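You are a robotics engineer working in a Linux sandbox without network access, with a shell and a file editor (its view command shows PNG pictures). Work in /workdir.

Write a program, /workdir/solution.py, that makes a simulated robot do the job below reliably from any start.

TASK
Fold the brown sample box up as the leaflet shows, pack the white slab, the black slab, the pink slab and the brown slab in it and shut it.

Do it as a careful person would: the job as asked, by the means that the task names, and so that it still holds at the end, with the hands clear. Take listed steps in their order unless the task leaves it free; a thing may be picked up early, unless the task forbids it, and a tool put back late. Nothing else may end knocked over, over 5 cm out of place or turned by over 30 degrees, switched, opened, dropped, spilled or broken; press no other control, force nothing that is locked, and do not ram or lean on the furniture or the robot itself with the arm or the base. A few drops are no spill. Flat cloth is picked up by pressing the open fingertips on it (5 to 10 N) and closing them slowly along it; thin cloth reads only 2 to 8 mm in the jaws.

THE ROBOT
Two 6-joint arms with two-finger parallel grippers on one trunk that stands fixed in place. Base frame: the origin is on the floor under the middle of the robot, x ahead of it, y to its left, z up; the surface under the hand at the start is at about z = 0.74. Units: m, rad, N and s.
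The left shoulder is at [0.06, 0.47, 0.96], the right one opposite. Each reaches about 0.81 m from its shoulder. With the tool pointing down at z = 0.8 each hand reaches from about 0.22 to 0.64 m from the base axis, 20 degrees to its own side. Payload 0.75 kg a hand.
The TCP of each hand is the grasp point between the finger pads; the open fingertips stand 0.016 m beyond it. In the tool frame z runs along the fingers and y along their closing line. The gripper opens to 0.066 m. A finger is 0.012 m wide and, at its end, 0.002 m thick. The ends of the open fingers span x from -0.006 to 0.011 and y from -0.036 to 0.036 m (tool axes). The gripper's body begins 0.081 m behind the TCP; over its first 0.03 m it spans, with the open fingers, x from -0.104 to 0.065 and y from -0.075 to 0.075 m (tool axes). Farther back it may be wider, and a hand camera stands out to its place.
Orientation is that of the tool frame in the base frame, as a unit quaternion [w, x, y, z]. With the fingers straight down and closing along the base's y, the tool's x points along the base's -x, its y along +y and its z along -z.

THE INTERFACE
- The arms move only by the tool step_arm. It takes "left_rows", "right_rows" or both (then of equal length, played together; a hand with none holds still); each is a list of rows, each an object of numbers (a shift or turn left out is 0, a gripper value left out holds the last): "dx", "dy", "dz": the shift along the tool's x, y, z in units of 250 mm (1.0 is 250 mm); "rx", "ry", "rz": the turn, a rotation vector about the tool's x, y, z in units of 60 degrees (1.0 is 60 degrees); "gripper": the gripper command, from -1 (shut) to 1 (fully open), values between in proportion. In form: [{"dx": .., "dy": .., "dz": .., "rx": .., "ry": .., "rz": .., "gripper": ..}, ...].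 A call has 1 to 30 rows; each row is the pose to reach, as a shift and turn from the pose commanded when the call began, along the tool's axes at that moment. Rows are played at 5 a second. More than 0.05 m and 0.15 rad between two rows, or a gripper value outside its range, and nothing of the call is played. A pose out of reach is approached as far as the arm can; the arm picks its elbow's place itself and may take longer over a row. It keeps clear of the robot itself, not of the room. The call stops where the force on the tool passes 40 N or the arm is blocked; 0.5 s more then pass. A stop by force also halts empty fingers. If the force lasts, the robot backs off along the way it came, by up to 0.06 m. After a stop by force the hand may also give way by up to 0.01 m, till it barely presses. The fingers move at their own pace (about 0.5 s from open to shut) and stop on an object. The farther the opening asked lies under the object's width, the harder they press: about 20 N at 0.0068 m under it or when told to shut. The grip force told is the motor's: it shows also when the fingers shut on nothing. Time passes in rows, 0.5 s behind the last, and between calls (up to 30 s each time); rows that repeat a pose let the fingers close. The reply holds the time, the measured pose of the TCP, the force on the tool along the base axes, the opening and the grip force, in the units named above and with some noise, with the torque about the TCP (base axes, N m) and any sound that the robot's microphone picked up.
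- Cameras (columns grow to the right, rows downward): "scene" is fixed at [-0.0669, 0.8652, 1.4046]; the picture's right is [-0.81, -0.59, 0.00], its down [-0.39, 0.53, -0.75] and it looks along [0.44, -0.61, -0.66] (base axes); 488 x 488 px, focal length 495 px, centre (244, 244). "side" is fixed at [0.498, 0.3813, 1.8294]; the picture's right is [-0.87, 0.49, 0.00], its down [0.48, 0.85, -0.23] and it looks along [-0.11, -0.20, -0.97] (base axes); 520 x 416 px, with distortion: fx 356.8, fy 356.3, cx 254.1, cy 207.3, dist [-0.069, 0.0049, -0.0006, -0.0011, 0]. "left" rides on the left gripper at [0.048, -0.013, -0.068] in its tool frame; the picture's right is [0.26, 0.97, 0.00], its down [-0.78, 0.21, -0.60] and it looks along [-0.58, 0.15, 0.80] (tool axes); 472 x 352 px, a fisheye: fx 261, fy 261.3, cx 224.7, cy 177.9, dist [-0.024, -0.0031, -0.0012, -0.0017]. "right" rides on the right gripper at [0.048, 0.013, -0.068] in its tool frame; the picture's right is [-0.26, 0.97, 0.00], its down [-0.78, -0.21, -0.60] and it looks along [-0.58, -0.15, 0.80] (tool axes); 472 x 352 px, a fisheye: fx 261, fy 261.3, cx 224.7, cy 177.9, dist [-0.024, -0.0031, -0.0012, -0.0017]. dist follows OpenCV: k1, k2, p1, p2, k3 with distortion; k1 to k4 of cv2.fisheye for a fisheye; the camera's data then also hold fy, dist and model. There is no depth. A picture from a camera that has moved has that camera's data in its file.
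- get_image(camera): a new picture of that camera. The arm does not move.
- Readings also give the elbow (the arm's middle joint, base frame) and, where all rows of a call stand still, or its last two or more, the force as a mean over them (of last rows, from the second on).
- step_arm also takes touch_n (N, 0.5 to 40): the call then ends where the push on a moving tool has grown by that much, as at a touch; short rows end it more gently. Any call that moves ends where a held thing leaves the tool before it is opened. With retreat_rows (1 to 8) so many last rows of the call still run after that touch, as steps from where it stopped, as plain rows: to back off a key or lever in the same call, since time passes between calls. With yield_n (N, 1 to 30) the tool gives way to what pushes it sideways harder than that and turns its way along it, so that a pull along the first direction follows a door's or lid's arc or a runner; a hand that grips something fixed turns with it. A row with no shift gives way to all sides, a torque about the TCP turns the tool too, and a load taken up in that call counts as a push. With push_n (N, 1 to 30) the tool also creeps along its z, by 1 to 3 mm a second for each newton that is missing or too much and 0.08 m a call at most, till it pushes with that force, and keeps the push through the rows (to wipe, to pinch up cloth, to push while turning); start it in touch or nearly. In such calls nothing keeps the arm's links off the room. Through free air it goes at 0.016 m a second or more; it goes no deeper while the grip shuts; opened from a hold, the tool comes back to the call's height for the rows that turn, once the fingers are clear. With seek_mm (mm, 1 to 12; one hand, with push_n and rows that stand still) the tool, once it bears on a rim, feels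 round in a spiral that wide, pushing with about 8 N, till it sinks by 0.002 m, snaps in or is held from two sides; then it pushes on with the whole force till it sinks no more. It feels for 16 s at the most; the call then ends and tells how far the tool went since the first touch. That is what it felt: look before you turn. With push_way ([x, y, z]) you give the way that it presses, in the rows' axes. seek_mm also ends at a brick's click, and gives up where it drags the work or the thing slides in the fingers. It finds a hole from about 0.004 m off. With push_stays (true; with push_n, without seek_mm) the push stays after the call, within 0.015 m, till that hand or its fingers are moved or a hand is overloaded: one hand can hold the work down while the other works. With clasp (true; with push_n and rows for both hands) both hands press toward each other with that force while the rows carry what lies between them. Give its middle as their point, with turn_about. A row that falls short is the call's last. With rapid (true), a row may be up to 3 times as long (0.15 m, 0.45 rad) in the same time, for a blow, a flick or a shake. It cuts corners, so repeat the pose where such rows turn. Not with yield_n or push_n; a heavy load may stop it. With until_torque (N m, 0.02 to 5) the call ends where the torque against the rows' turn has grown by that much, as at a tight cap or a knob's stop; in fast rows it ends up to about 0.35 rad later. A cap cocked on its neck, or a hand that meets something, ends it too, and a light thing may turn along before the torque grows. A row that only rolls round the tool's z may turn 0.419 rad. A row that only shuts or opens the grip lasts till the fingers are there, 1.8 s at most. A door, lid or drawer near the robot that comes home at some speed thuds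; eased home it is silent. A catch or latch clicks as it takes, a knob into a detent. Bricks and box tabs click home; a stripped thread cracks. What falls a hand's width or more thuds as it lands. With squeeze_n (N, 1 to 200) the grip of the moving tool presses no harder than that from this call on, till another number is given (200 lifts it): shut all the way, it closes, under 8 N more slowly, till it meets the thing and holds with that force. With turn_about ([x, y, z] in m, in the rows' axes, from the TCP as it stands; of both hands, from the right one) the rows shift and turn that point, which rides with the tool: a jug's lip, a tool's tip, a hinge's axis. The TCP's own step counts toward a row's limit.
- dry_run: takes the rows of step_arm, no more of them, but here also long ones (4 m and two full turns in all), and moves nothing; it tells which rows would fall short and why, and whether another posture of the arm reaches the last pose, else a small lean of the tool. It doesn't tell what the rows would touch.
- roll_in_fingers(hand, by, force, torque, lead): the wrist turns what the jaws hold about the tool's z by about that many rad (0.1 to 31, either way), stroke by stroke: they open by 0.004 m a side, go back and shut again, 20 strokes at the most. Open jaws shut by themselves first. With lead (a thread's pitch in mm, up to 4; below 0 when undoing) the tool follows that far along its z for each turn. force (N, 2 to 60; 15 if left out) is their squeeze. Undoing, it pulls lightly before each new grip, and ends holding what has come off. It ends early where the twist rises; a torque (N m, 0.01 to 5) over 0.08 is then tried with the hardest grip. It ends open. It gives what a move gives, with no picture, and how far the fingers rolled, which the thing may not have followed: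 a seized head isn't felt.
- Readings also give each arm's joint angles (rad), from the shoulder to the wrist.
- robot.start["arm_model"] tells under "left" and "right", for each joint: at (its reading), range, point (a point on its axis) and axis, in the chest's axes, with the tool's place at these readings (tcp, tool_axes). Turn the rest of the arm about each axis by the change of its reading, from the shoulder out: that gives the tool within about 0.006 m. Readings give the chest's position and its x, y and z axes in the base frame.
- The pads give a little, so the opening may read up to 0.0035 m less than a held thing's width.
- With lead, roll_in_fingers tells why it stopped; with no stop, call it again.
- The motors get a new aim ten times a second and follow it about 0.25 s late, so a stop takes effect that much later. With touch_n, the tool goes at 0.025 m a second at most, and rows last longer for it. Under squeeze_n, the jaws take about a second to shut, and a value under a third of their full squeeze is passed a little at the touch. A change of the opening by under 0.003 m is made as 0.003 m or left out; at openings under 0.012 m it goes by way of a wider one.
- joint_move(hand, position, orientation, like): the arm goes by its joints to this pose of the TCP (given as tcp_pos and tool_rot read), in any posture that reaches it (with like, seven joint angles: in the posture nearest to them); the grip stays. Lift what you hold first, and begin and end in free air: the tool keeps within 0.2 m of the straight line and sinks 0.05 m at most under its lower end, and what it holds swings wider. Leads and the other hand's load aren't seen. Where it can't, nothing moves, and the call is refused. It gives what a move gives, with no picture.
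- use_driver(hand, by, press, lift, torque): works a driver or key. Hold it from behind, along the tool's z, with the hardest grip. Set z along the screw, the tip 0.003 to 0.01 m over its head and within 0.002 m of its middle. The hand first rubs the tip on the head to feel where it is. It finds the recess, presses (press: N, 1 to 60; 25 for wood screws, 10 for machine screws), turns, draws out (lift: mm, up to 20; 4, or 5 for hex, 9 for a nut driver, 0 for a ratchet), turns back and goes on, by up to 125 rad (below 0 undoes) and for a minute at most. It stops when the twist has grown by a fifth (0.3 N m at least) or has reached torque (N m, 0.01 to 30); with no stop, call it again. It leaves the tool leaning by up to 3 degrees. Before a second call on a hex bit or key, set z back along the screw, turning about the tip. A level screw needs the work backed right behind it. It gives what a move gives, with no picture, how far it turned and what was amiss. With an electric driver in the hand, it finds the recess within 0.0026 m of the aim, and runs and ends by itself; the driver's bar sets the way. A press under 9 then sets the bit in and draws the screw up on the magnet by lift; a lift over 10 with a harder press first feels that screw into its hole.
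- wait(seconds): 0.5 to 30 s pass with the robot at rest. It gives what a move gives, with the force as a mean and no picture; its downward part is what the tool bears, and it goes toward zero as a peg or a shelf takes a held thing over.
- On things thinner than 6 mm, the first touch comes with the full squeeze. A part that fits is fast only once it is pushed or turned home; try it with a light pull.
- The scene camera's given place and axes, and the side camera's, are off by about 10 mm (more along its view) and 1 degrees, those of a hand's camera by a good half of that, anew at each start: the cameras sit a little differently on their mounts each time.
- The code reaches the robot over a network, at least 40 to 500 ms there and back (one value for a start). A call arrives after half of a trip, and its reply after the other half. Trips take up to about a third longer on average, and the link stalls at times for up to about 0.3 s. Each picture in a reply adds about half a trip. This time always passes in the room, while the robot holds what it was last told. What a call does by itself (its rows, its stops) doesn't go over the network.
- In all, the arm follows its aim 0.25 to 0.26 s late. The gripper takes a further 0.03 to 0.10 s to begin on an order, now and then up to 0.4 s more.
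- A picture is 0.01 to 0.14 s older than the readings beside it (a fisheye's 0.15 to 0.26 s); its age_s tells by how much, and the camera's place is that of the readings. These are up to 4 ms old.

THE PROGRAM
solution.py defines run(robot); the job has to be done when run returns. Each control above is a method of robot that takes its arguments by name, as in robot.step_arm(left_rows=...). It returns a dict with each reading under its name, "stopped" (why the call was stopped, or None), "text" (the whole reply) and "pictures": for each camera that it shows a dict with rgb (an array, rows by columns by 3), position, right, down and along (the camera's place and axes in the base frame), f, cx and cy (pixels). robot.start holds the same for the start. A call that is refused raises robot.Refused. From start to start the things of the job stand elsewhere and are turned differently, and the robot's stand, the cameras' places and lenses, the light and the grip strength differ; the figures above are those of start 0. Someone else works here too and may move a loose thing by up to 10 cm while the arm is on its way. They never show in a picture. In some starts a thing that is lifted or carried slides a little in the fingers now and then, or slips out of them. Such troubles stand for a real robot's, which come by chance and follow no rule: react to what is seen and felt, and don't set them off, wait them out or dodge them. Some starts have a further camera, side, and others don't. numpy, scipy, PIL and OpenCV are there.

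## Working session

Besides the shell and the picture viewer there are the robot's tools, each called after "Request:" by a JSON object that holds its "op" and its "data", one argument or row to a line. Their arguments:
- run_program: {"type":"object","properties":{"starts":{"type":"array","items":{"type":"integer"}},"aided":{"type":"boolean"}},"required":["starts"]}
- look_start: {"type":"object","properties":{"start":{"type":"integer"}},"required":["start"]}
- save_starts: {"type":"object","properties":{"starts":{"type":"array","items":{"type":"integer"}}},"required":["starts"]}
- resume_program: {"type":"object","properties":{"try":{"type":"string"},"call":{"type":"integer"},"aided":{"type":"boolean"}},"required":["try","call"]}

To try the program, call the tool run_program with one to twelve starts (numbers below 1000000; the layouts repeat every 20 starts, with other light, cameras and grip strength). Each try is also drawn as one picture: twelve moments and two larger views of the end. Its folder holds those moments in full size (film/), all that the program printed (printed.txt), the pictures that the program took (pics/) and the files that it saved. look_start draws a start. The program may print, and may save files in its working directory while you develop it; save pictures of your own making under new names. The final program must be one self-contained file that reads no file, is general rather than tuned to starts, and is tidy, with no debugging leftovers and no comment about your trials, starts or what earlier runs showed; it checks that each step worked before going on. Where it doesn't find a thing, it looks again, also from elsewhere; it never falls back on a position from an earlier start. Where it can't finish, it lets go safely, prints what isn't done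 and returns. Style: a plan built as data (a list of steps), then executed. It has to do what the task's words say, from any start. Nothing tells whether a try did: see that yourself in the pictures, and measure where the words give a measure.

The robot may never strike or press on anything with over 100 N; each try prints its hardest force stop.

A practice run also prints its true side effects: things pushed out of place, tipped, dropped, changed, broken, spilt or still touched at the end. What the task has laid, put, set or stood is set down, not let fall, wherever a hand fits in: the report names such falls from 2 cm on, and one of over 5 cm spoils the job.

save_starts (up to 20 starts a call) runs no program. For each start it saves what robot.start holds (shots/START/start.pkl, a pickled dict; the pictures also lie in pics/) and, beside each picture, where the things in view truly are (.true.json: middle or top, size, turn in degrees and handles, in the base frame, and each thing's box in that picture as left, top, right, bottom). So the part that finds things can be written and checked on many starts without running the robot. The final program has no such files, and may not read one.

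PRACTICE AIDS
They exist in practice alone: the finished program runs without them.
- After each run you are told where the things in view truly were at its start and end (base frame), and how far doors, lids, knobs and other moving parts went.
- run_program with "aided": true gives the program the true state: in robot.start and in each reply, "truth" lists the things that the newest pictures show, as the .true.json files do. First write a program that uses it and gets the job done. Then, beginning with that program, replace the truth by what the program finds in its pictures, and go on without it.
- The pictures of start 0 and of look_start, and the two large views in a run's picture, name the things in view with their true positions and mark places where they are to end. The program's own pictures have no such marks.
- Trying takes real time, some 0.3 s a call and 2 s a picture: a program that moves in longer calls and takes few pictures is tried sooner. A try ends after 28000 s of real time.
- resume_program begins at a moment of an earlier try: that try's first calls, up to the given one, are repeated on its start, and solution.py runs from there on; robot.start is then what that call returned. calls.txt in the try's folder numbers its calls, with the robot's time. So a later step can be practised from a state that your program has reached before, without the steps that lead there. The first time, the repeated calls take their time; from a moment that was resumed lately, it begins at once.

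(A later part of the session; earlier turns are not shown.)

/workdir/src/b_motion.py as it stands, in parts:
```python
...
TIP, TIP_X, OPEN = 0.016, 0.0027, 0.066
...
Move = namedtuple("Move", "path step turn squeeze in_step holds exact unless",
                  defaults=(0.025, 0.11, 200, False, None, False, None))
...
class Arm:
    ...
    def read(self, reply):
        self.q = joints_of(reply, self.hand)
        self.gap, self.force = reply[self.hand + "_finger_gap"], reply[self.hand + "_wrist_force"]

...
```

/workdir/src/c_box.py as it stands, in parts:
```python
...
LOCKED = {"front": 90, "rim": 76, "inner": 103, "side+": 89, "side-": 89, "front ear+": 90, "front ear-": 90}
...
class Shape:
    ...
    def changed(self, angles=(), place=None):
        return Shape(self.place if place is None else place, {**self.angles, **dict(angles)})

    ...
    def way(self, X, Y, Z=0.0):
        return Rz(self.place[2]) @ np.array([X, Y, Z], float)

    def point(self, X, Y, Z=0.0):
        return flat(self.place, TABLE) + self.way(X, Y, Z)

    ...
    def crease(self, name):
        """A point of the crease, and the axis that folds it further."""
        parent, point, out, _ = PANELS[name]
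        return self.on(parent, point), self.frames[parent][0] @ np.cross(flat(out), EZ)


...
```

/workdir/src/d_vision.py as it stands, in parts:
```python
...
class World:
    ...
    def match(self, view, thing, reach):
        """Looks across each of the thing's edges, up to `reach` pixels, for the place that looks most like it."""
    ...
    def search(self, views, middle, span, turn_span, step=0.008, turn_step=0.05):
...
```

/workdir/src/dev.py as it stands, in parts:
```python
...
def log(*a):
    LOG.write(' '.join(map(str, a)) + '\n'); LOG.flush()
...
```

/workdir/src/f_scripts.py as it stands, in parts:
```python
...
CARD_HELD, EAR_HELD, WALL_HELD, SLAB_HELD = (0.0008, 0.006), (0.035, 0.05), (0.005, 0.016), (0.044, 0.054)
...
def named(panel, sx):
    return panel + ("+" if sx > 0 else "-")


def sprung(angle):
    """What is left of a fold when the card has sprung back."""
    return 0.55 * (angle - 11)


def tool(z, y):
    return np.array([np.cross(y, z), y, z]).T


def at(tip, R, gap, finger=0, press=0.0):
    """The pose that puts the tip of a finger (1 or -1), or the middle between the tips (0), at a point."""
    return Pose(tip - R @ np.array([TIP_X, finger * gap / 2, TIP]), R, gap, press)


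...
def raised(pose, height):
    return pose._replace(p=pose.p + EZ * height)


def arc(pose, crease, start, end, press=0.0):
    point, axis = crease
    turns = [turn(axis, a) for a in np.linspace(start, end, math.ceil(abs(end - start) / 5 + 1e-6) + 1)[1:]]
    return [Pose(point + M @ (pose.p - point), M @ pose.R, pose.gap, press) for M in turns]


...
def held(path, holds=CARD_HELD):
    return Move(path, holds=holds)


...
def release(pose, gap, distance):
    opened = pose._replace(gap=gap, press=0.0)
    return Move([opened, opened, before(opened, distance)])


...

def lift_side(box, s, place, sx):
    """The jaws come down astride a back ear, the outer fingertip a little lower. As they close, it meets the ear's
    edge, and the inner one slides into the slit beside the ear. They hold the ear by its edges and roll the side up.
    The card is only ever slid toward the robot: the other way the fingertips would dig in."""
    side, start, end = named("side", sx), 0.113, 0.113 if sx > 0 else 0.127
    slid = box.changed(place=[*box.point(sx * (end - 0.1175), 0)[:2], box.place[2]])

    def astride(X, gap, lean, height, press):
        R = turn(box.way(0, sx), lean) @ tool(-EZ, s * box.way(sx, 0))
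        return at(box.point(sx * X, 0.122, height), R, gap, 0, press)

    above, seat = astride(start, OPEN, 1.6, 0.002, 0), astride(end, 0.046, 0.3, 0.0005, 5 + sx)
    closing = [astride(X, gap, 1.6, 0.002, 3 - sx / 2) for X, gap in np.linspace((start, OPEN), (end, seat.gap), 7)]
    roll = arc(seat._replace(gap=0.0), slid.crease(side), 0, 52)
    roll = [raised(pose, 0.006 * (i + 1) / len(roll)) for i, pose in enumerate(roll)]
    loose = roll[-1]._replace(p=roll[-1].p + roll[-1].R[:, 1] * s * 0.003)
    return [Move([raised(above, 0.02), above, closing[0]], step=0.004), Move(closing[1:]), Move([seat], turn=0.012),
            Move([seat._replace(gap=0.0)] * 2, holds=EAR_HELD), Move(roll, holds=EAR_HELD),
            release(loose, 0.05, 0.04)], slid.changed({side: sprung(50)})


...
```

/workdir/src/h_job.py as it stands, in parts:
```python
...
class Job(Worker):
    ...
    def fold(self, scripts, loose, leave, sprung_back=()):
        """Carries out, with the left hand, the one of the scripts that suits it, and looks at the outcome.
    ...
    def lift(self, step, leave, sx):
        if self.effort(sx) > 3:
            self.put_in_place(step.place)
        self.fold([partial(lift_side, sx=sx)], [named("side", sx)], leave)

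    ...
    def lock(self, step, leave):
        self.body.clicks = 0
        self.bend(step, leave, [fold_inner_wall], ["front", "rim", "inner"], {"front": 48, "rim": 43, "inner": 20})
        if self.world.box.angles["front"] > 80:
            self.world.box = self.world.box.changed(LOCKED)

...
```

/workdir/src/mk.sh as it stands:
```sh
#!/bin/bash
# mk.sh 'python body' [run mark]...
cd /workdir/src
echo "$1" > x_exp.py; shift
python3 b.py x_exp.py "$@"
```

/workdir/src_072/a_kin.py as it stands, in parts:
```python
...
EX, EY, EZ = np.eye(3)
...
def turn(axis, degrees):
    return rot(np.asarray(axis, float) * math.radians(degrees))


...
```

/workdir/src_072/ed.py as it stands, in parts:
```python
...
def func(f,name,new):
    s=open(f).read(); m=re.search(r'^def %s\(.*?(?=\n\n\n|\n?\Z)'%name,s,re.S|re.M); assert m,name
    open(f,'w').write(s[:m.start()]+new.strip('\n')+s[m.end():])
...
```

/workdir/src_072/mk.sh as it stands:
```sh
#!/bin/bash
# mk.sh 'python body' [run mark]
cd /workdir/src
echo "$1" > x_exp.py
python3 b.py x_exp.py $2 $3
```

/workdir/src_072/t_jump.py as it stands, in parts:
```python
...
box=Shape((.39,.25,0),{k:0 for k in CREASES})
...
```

```bash
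cd /workdir/src
cd ../runs; for s in 14 6 15 3 10 5 16; do echo "=== $s $(grep calib 074_start$s/log.txt | cut -c1-120)"; awk '/^== /{p=index($0,"== lift the")&&index($0,"side")} p' 074_start$s/log.txt | grep -v "find#" | sed 's/ the commanded pose.*//; s/stopped in row/row/; s/(left hand)//' | cut -c1-120 | awk '/^== /{if(buf&&bad)print buf; buf=$0; bad=0; next} {buf=buf"\n"$0} /FAILED/{bad=1} END{if(bad)print buf}' | head -${N:-24}; done
```

```text
=== 14 calib 0.94 [ -2.7   0.4   3.2 -42.4 -46.4 -26.5   0.2   0.5   0.1  -0.1   5.4] efforts inf 38.4 | box 361,110 y-11 
== lift the near side (mark 120, 359 s)
  standoff#12 True [-0.7 -0.7 -0.1] q0.91 | box 414,341 y1 
  . e[-2  0 -1] F[-1 -1  4] g66.0 | box 414,341 y1 
  . e[-1  1 -1] F[ 9  1 -7] g46.4 | box 409,342 y2 
  . e[-1  0  1] F[-9  0 14] g46.0 | box 409,342 y2 
  . e[-3  0  1] F[-12   1  18] g0.0/20 | box 418,340 y2 
  . e[0 0 0] F[  6   0 -11] g0.0/20 | box 418,340 y2 
  . e[-1  0  0] F[ -1   0 -10] g20.0 | box 418,340 y2 
  survey#14 q0.94 S-0 d[0 1 0]  | box 418,340 y2 
  FAILED the left hand's jaws stand at 0.0 mm
== lift the near side (mark 143, 398 s)
  standoff#15 True [-0.3  0.  -0.1] q0.92 | box 418,340 y2 
  . e[-2  0 -1] F[1 0 7] g66.0 | box 418,340 y2 
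  . e[ 0  0 -1] F[ 8  0 -7] g46.2 | box 415,340 y2 
  . e[0 0 1] F[-10   0  13] g45.8 | box 415,340 y2 
  STOP@150 row 1 : the force on the tool passed its limit at 51 N (the readings are from after the 
  . e[0 0 0] F[-2 -1  2] g33.4 | box 416,341 y3 
  . e[ 3 -1  2] F[ 1 -1 -8] g0.0/22 | box 416,341 y3 
  . e[2 0 1] F[-1  0 -9] g20.0 | box 416,341 y3 
  survey#17 q0.95 S-1 d[ 0  2 -1]  | box 416,341 y3 
  FAILED row 1 : the force on the tool passed its limit at 51 N (the readings are from after the stop);
== lift the near side (mark 166, 438 s)
  standoff#18 True [-0.1 -0.1  0. ] q0.90 | box 416,341 y3 
  . e[-1  1 -1] F[ 0 -1  6] g65.8 | box 416,341 y3 
=== 6 calib 0.94 [  1.2  12.5 -15.   61.  -14.4  19.5  -0.6  -0.2  -0.8   1.7  -0.3] efforts 0.5 62.6 | box 363,173 y17 
== lift the near side (mark 90, 272 s)
  standoff#8 True [-1.  -0.3 -0.1] q0.89 | box 412,325 y-1 
  . e[-1  0 -1] F[-2  0  7] g66.0 | box 412,325 y-1 
  . e[ 2  0 -1] F[  9   1 -10] g46.5 | box 406,326 y0 
  . e[0 0 1] F[-11   1  15] g46.0 | box 406,326 y0 
  STOP@97 row 1 : the force on the tool passed its limit at 48 N (the readings are from after the 
  . e[0 0 0] F[0 0 2] g22.5 | box 413,323 y-2 
  . e[2 0 2] F[ 1  0 -7] g0.0/26 | box 413,323 y-2 
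  . e[1 0 1] F[ -1   1 -10] g20.0 | box 413,323 y-2 
  survey#10 q0.95 S-0 d[1 1 0]  | box 413,323 y-2 
  FAILED row 1 : the force on the tool passed its limit at 48 N (the readings are from after the stop);
== lift the near side (mark 113, 308 s)
  standoff#11 True [-1.5 -0.3  0. ] q0.89 | box 413,323 y-2 
  . e[-1  0 -1] F[2 0 8] g66.0 | box 413,323 y-2 
  . e[ 0  0 -1] F[10 -1 -9] g45.5 | box 410,323 y-1 
  . e[-1  0  1] F[-12   0  16] g45.0 | box 410,323 y-1 
  . e[-2  0  1] F[-13   2  20] g0.0/25 | box 417,321 y-2 
  . e[0 0 0] F[ -5   2 -10] g0.0/25 | box 417,321 y-2 
  . e[ 0  0 -1] F[-2  0 -9] g20.0 | box 417,321 y-2 
  survey#13 q0.95 S-1 d[1 1 0]  | box 417,321 y-2 
  FAILED the left hand's jaws stand at 0.0 mm
== lift the near side (mark 136, 343 s)
  standoff#14 True [-0.1 -0.2 -0.1] q0.90 | box 417,321 y-2 
  . e[-1  0 -1] F[4 0 7] g65.5 | box 417,321 y-2 
=== 15 calib 0.97 [  4.4  -2.6   4.1  -2.8 -35.5  48.9  -0.3   0.2  -0.4  -9.    1. ] efforts 0.5 134.8 | box 339,214 y31 
== lift the far side (mark 21, 26 s)
  standoff#2 True [1.2 1.2 0. ] q0.86 | box 339,214 y31 
  . e[-1  0 -1] F[2 0 9] g65.9 | box 339,214 y31 
  . e[1 1 0] F[-1  2 10] g48.6/8 | box 338,213 y31 
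  . e[1 2 2] F[ 8  1 14] g48.5/8 | box 338,213 y31 
  . e[ 1 -1  2] F[-1 -1  9] g0.0/24 | box 331,207 y31 
  . e[-1  0  0] F[ 8 -2 -8] g0.0/23 | box 331,207 y31 
  . e[ 0 -1 -1] F[-3  0 -9] g19.9 | box 331,207 y31 
  survey#4 q0.93 S+1 d[0 0 0]  | box 331,207 y31 
  FAILED the left hand's jaws stand at 0.0 mm
== lift the far side (mark 44, 65 s)
  standoff#5 True [ 0.1  0.5 -0.3] q0.86 | box 331,207 y31 
  . e[-1  0 -1] F[ 2 -2 17] g65.7 | box 331,207 y31 
  . e[ 0 -1 -1] F[ 7 -3 -6] g65.9 | box 356,263 y32 
  . e[-1  0 -1] F[-3  0 -9] g65.9 | box 356,263 y32 
  survey#6 q0.14  d[  6  53 -33]  | box 356,263 y32 
  survey#8 q0.93  d[ 0  0 -1]  | box 356,263 y32 
  standoff#9 True [1.2 1.2 0.2] q0.84 | box 356,263 y32 
  . e[0 0 0] F[3 0 8] g65.9 | box 356,263 y32 
  . e[1 1 0] F[ 4  0 10] g47.7/6 | box 354,261 y32 
  . e[0 1 2] F[9 0 8] g47.7/6 | box 354,261 y32 
  . e[1 0 2] F[3 0 4] g0.0/23 | box 346,256 y32 
  . e[-2  0 -1] F[ 8 -2 -9] g0.0/22 | box 346,256 y32 
  . e[ 0  1 -1] F[-3  0 -9] g19.9 | box 346,256 y32 
=== 3 calib 0.96 [ -3.7  -1.8   5.1 -14.4 -14.3 -43.2   0.    0.2   0.3  -6.9  -2.3] efforts 2.6 0.2 | box 413,290 y6 
== lift the far side (mark 21, 24 s)
  standoff#2 True [-0.2 -0.1  0.1] q0.86 | box 413,290 y6 
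  . e[1 0 0] F[1 0 8] g65.8 | box 413,290 y6 
  . e[1 1 0] F[ 7 -1 10] g49.8/8 | box 413,290 y6 
  . e[2 1 3] F[16 -2  2] g48.3/6 | box 412,290 y6 
  . e[1 1 3] F[10 -1  2] g0.0/12 | box 405,289 y6 
  . e[ 0  1 -2] F[15 -2 -6] g0.0/12 | box 405,290 y6 
  . e[ 0  1 -1] F[-4  1 -7] g20.0 | box 405,290 y6 
  survey#4 q0.97 S+0 d[-1  0  0]  | box 405,290 y6 
  FAILED the left hand's jaws stand at 0.0 mm
=== 10 calib 0.95 [ -2.5 -13.7  15.9 -72.6  52.9 -30.2   0.9   0.   -1.7   0.6   5.4] efforts 3.4 24.5 | box 408,190 y-11 
== lift the far side (mark 21, 29 s)
  standoff#2 True [0.6 0.8 0.1] q0.91 | box 408,190 y-11 
  . e[0 1 0] F[ 0  0 14] g65.9 | box 408,190 y-11 
  . e[ 0 -1  0] F[12 -7 -2] g65.9 | box 392,266 y-11 
  . e[-1  1 -1] F[-3  1 -9] g65.9 | box 392,267 y-11 
  survey#3 q0.29  d[ 4 65 10]  | box 392,267 y-11 
  survey#5 q0.96  d[-1  0  0]  | box 392,267 y-11 
  standoff#6 True [1.2 0.5 0.1] q0.87 | box 392,267 y-11 
  . e[2 1 1] F[ 2 -1  9] g65.9 | box 392,267 y-11 
  . e[2 0 1] F[1 0 9] g48.5/9 | box 392,267 y-11 
  . e[2 0 3] F[18 -4  2] g48.1/7 | box 391,267 y-11 
  . e[1 1 4] F[ 3 -1  0] g0.0/15 | box 377,267 y-9 
  . e[-2  1  0] F[14 -4 -8] g0.0/16 | box 377,267 y-9 
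  . e[-2  1 -1] F[-3  0 -8] g20.0 | box 377,267 y-9 
  survey#8 q0.97 S+-0 d[0 0 0]  | box 377,267 y-9 
  FAILED the left hand's jaws stand at 0.0 mm
== lift the far side (mark 73, 123 s)
  standoff#9 True [0.4 0.4 0.2] q0.82 | box 377,267 y-9 
  . e[-2  1  0] F[ 4 -2 12] g65.9 | box 377,267 y-9 
  . e[0 0 1] F[-8  1  8] g48.1/8 | box 374,268 y-9 
  . e[0 1 3] F[13 -4  6] g47.7/7 | box 374,268 y-9 
  . e[1 0 3] F[12 -3  3] g0.0/24 | box 356,270 y-9 
  . e[0 0 0] F[15 -4 -8] g0.0/24 | box 356,270 y-9 
  . e[ 0 -1 -1] F[-5  1 -7] g20.0 | box 356,270 y-9 
=== 5 calib 0.93 [ -2.4  -0.    0.1  25.9  20.6 -19.9   0.1  -0.3  -0.5   4.8   5.4] efforts 7.8 0.2 | box 466,305 y33 
== lift the far side (mark 21, 25 s)
  standoff#2 True [ 0.4 -0.2  0.1] q0.92 | box 466,305 y33 
  . e[0 2 0] F[-6  2 12] g65.9 | box 466,305 y33 
  . e[2 0 0] F[13 -4 -4] g65.9 | box 416,317 y29 
  . e[ 0  1 -1] F[-1  0 -9] g65.9 | box 415,317 y29 
  survey#3 q0.22  d[-37   4 -25]  | box 415,317 y29 
  survey#5 q0.93  d[0 0 0]  | box 415,317 y29 
  standoff#6 True [-0.5  0.7  0.1] q0.78 | box 415,317 y29 
  . e[-1  0  0] F[ 4  1 13] g65.9 | box 415,317 y29 
  . e[-1  0  0] F[-1 -1 10] g48.6/6 | box 414,316 y29 
  . e[0 1 2] F[9 3 5] g48.6/7 | box 414,316 y29 
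  . e[0 0 2] F[1 0 1] g0.0/25 | box 405,307 y31 
  . e[-1 -1 -1] F[ 10   1 -10] g0.0/26 | box 405,307 y31 
  . e[ 0  0 -1] F[-2  0 -8] g20.2 | box 405,307 y31 
  survey#8 q0.91 S+0 d[0 0 0]  | box 405,307 y31 
  FAILED the left hand's jaws stand at 0.0 mm
== lift the far side (mark 73, 110 s)
  standoff#9 True [-1.   0.4 -0. ] q0.78 | box 405,307 y31 
  . e[0 0 0] F[ 0  0 10] g65.9 | box 405,307 y31 
  . e[0 0 0] F[ 4  0 12] g48.2/6 | box 404,306 y31 
  . e[1 1 2] F[9 1 4] g48.2/6 | box 404,306 y31 
  . e[1 0 3] F[7 1 1] g0.0/25 | box 393,296 y33 
  . e[-2  0 -1] F[ 8  1 -8] g0.0/25 | box 392,296 y33 
  . e[-1 -2  0] F[-1  0 -8] g20.2 | box 392,296 y33 
=== 16 calib 0.95 [  8.7  -6.5   6.8 -49.   29.3  79.5   0.5   0.1  -0.6  -7.1  -5.3] efforts 1.9 69.6 | box 405,224 y20 
== lift the far side (mark 21, 28 s)
  standoff#2 True [-0.1  0.6 -0.2] q0.84 | box 405,224 y20 
  . e[0 2 0] F[-2  2 12] g65.9 | box 405,224 y20 
  . e[1 1 0] F[ 5 -1 12] g48.8/8 | box 405,223 y20 
  . e[1 2 3] F[12 -1  3] g48.1/6 | box 405,223 y20 
  . e[0 0 3] F[ 8 -1  1] g0.0/24 | box 386,216 y20 
  . e[-1  0 -1] F[12 -3 -9] g0.0/24 | box 386,216 y20 
  . e[ 0 -1  0] F[-2  1 -8] g20.0 | box 386,216 y20 
  survey#4 q0.96 S+1 d[0 0 1]  | box 386,216 y20 
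  FAILED the left hand's jaws stand at 0.0 mm
== lift the far side (mark 44, 70 s)
  standoff#5 True [0.5 1.  0.1] q0.80 | box 386,216 y20 
  . e[0 0 0] F[ 4 -1 13] g65.9 | box 386,216 y20 
  . e[1 0 1] F[ 4 -1 11] g48.8/9 | box 385,215 y21 
  . e[0 0 2] F[10 -2  5] g48.8/8 | box 385,215 y21 
  . e[1 0 3] F[ 5 -1  3] g0.0/25 | box 370,208 y21 
  . e[-2  0 -1] F[11 -3 -7] g0.0/25 | box 370,208 y21 
  . e[-1  0  0] F[-1  1 -8] g20.0 | box 370,208 y21 
  survey#7 q0.93 S+0 d[-1  0  1]  | box 370,208 y21 
  FAILED the left hand's jaws stand at 0.0 mm
```

```bash
cd /workdir/runs; cat > ../src/t_lifts.py <<'E'
import sys,glob,re
for f in sorted(sum((glob.glob('/workdir/runs/%s/log.txt'%g) for g in sys.argv[1:]),[])):
    blocks=re.split(r'(?m)^== ',open(f).read())
    for b in blocks:
        m=re.match(r'lift the (far|near) side',b)
        if not m: continue
        L=b.split('\n'); i=max(k for k,l in enumerate(L) if 'standoff' in l) if any('standoff' in l for l in L) else None
        if i is None: continue
        out=[];p0=None
        for l in L[i+1:i+5]:
            q=re.search(r'e\[(.*?)\] F\[(.*?)\] g([\d./]+) \| box (\d+),(\d+) y(-?\d+)',l)
            if not q: out.append('STOP'); break
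            p=(int(q[4]),int(q[5])); p0=p0 or p
            out.append('e%-8s F%-9s g%-7s %+d'%(','.join(q[1].split()),','.join(q[2].split()[::2]),q[3],p[0]-p0[0]))
        print(m[1][0],'BAD' if 'FAILED' in b else 'ok ',f.split('/')[3].split('start')[1].ljust(2),'%d,%d'%p0 if p0 else '',' | '.join(out[1:]))
E
python3 ../src/t_lifts.py '074_start*' | sort | sed 's/  */ /g'
```

```text
f BAD 10 377,267 e0,0,1 F-8,8 g48.1/8 -3 | e0,1,3 F13,6 g47.7/7 -3 | e1,0,3 F12,3 g0.0/24 -21
f BAD 10 392,267 e2,0,1 F1,9 g48.5/9 +0 | e2,0,3 F18,2 g48.1/7 -1 | e1,1,4 F3,0 g0.0/15 -15
f BAD 15 339,214 e1,1,0 F-1,10 g48.6/8 -1 | e1,2,2 F8,14 g48.5/8 -1 | e1,-1,2 F-1,9 g0.0/24 -8
f BAD 15 356,263 e1,1,0 F4,10 g47.7/6 -2 | e0,1,2 F9,8 g47.7/6 -2 | e1,0,2 F3,4 g0.0/23 -10
f BAD 16 386,216 e1,0,1 F4,11 g48.8/9 -1 | e0,0,2 F10,5 g48.8/8 -1 | e1,0,3 F5,3 g0.0/25 -16
f BAD 16 405,224 e1,1,0 F5,12 g48.8/8 +0 | e1,2,3 F12,3 g48.1/6 +0 | e0,0,3 F8,1 g0.0/24 -19
f BAD 3 413,290 e1,1,0 F7,10 g49.8/8 +0 | e2,1,3 F16,2 g48.3/6 -1 | e1,1,3 F10,2 g0.0/12 -8
f BAD 5 392,296 e-1,1,0 F2,12 g44.6/6 -3 | e-1,1,1 F8,6 g44.6/6 -3 | e0,1,2 F7,1 g0.0/25 -12
f BAD 5 405,307 e0,0,0 F4,12 g48.2/6 -1 | e1,1,2 F9,4 g48.2/6 -1 | e1,0,3 F7,1 g0.0/25 -12
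f BAD 5 415,317 e-1,0,0 F-1,10 g48.6/6 -1 | e0,1,2 F9,5 g48.6/7 -1 | e0,0,2 F1,1 g0.0/25 -10
f ok 1 377,180 e0,2,0 F-1,9 g48.3/8 -2 | e1,2,2 F14,1 g47.1/4 -3 | e1,1,3 F4,1 g43.9/33 -3
f ok 10 356,270 e0,0,0 F6,12 g49.2/9 -2 | e0,0,3 F12,4 g48.5/6 -2 | e0,0,3 F9,1 g44.0/30 -4
f ok 12 359,355 e0,-1,1 F-7,10 g48.7/6 -2 | e0,-1,3 F13,3 g48.7/6 -2 | e-1,-1,1 F4,0 g44.3/24 -4
f ok 14 363,214 e0,0,-2 F-5,7 g47.3/3 -3 | e0,0,1 F13,1 g47.3/3 -3 | e0,0,0 F11,0 g44.2/29 -4
f ok 15 346,256 e1,1,0 F-7,9 g47.5/4 -2 | e1,1,2 F9,9 g47.5/3 -2 | e1,1,2 F3,6 g44.1/33 -3
f ok 16 370,208 e1,1,1 F6,9 g48.1/6 -2 | e1,2,3 F9,5 g48.1/6 -2 | e1,2,2 F6,2 g44.0/33 -4
f ok 17 385,203 e-1,1,0 F-5,8 g47.7/5 -2 | e0,1,2 F12,5 g47.7/6 -2 | e-1,1,2 F9,2 g44.0/28 -3
f ok 3 405,290 e0,0,-1 F-6,7 g45.1/4 -4 | e0,0,0 F15,0 g45.1/5 -4 | e0,0,0 F15,0 g44.5/22 -4
f ok 5 380,284 e0,1,0 F0,10 g48.2/6 -2 | e0,1,2 F8,6 g48.2/6 -2 | e0,1,2 F8,7 g43.9/32 -3
f ok 6 363,173 e0,1,-2 F-1,4 g45.5 -4 | e0,1,-2 F14,-2 g45.5 -4 | e0,1,-2 F6,0 g44.2/33 -4
f ok 8 350,343 e1,1,1 F2,11 g47.7/7 -2 | e1,1,3 F9,4 g47.7/7 -2 | e0,1,2 F2,2 g44.0/32 -3
f ok 9 410,335 e1,1,2 F0,12 g48.7/6 -2 | e1,1,3 F11,4 g48.7/6 -2 | e1,0,3 F8,0 g44.5/20 -3
n BAD 14 414,341 e-1,1,-1 F9,-7 g46.4 -5 | e-1,0,1 F-9,14 g46.0 -5 | e-3,0,1 F-12,18 g0.0/20 +4
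n BAD 14 416,341 e-1,0,-1 F8,-7 g46.0 -2 | e-1,0,1 F-13,16 g45.1 -2 | e-2,0,1 F-14,23 g0.0/22 +5
n BAD 14 418,340 e0,0,-1 F8,-7 g46.2 -3 | e0,0,1 F-10,13 g45.8 -3 | STOP
n BAD 14 421,341 e0,0,-1 F8,-7 g46.4 -2 | e-1,0,1 F-11,15 g45.8 -2 | e-1,0,1 F-8,23 g0.0/21 +3
n BAD 6 412,325 e2,0,-1 F9,-10 g46.5 -6 | e0,0,1 F-11,15 g46.0 -6 | STOP
n BAD 6 413,323 e0,0,-1 F10,-9 g45.5 -3 | e-1,0,1 F-12,16 g45.0 -3 | e-2,0,1 F-13,20 g0.0/25 +4
n BAD 6 417,321 e0,0,-1 F10,-6 g46.2 -4 | e0,0,1 F-13,17 g45.5 -4 | STOP
n ok 1 420,342 e-1,-1,-1 F10,-8 g45.8 -8 | e0,0,0 F-9,7 g45.8 -8 | e0,0,0 F-8,4 g44.4/31 -8
n ok 10 437,345 e0,0,-1 F10,-8 g45.9 -7 | e-1,0,-1 F-11,9 g45.9 -8 | e-1,0,-1 F-11,10 g44.4/27 -7
n ok 12 426,331 e-1,0,-1 F9,-9 g46.2 -7 | e-3,0,-1 F-8,5 g46.2 -8 | e-3,1,-1 F-4,5 g44.6/24 -8
n ok 15 416,334 e0,0,-1 F10,-9 g46.0 -7 | e-2,0,-1 F-10,6 g46.0 -9 | e-2,1,-1 F-10,10 g44.5/31 -9
n ok 16 430,339 e0,-1,-1 F9,-8 g46.2 -8 | e-1,-1,0 F-9,10 g46.2 -9 | e-1,-1,-1 F-9,13 g44.4/32 -9
n ok 17 425,339 e0,0,-1 F11,-9 g46.6 -7 | e-1,0,-1 F-9,8 g46.2 -8 | e-2,0,-1 F-3,10 g44.4/28 -8
n ok 3 421,339 e0,1,0 F10,-6 g46.2 -8 | e-1,0,0 F-10,8 g46.6 -9 | e-1,0,0 F-8,11 g44.5/24 -9
n ok 5 425,332 e0,0,-1 F9,-11 g46.4 -6 | e-1,-1,-1 F-9,5 g46.4 -7 | e-1,-1,0 F-11,8 g44.3/33 -8
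n ok 6 422,318 e0,0,-1 F10,-8 g46.2 -7 | e-2,0,-1 F-10,4 g46.2 -7 | e-1,0,-1 F-7,4 g44.5/33 -7
n ok 8 425,337 e1,0,0 F9,-8 g46.6 -6 | e0,0,0 F-8,7 g46.6 -7 | e-1,0,-1 F-5,11 g44.5/33 -8
n ok 9 428,328 e2,0,0 F11,-7 g45.5 -6 | e0,0,1 F-9,15 g45.8 -7 | e0,0,1 F-9,14 g44.5/21 -7
```

```bash
cd /workdir/src
/workdir/e.sh <<'E'
func('f_scripts.py','lift_side','''def lift_side(box, s, place, sx, deeper=0.0):
    """The jaws take a back ear by its edges, one fingertip in the slit beside it, and roll the side up. The ear's
    outer edge, lying against the outer fingertip, is what brings the inner one to the slit. The card is only ever
    slid toward the robot: the other way the fingertips would dig in."""
    side, end, gap = named("side", sx), 0.112 if sx > 0 else 0.127, 0.046
    slid = box.changed(place=[*box.point(sx * (end - 0.1175), 0)[:2], box.place[2]])

    def astride(X, gap, lean, height, press):
        R = turn(box.way(0, sx), lean) @ tool(-EZ, s * box.way(sx, 0))
        return at(box.point(sx * X, 0.122, height), R, gap, 0, press)

    if sx > 0:
        above, seat = astride(0.124, gap, 6, 0.003, 0), astride(end, gap, 0.3, -0.002 - deeper, 5)
        seeking = [Move([astride(0.124, gap, 6, 0.0025, 3), astride(0.1135, gap, 6, 0.002 - deeper, 3)], step=0.003),
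                   Move([astride(end, gap, 0.3, -deeper, 3), seat, seat], turn=0.02)]
    else:
        above, seat = astride(0.113, OPEN, 1.6, 0.002, 0), astride(end, gap, 0.3, -deeper, 4)
        seeking = [Move([astride(*X_gap, 1.6, 0.001 - deeper, 3.5)
                         for X_gap in np.linspace((0.113, OPEN), (end, gap), 7)]), Move([seat], turn=0.012)]
    roll = arc(astride(end, 0.0, 0.3, 0.0005, 0), slid.crease(side), 0, 52)
    roll = [raised(pose, 0.006 * (i + 1) / len(roll)) for i, pose in enumerate(roll)]
    loose = roll[-1]._replace(p=roll[-1].p + roll[-1].R[:, 1] * s * 0.003)
    return [Move([raised(above, 0.02), above], step=0.004), *seeking, held([seat._replace(gap=0.0)] * 2, EAR_HELD),
            held(roll, EAR_HELD), release(loose, 0.05, 0.04)], slid.changed({side: sprung(50)})
''')
sub('h_job.py','''        self.fold([partial(lift_side, sx=sx)], [named("side", sx)], leave)''','''        deeper = (0.0, 0.0015, -0.001)[(self.tries[step.title] - 1) % 3]
        self.fold([partial(lift_side, sx=sx, deeper=deeper)], [named("side", sx)], leave)''')
sub('h_job.py','''        if self.world.box.angles["front"] > 80:
            self.world.box = self.world.box.changed(LOCKED)''','''        if self.body.clicks or self.world.box.angles["front"] > 75:
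            self.world.box = self.world.box.changed(LOCKED)''')
E
sed -i 's/for l in L\[i+1:i+5\]/for l in L[i+1:i+5]/' t_lifts.py
cat > x_lifts.txt <<'E'
_plan = plan
def plan():
    return [s for s in _plan() if s.title.startswith('lift the') and s.stage == 'sides']
TRIES = 4
E
./mk.sh "$(cat x_lifts.txt)"; python3 t_jump.py | head -5
```

```text
lift+1 max turn 6 max step 40
side+1 max turn 5 max step 81
lift-1 max turn 5 max step 40
side-1 max turn 5 max step 62
ear-1-1 max turn 5 max step 40
```

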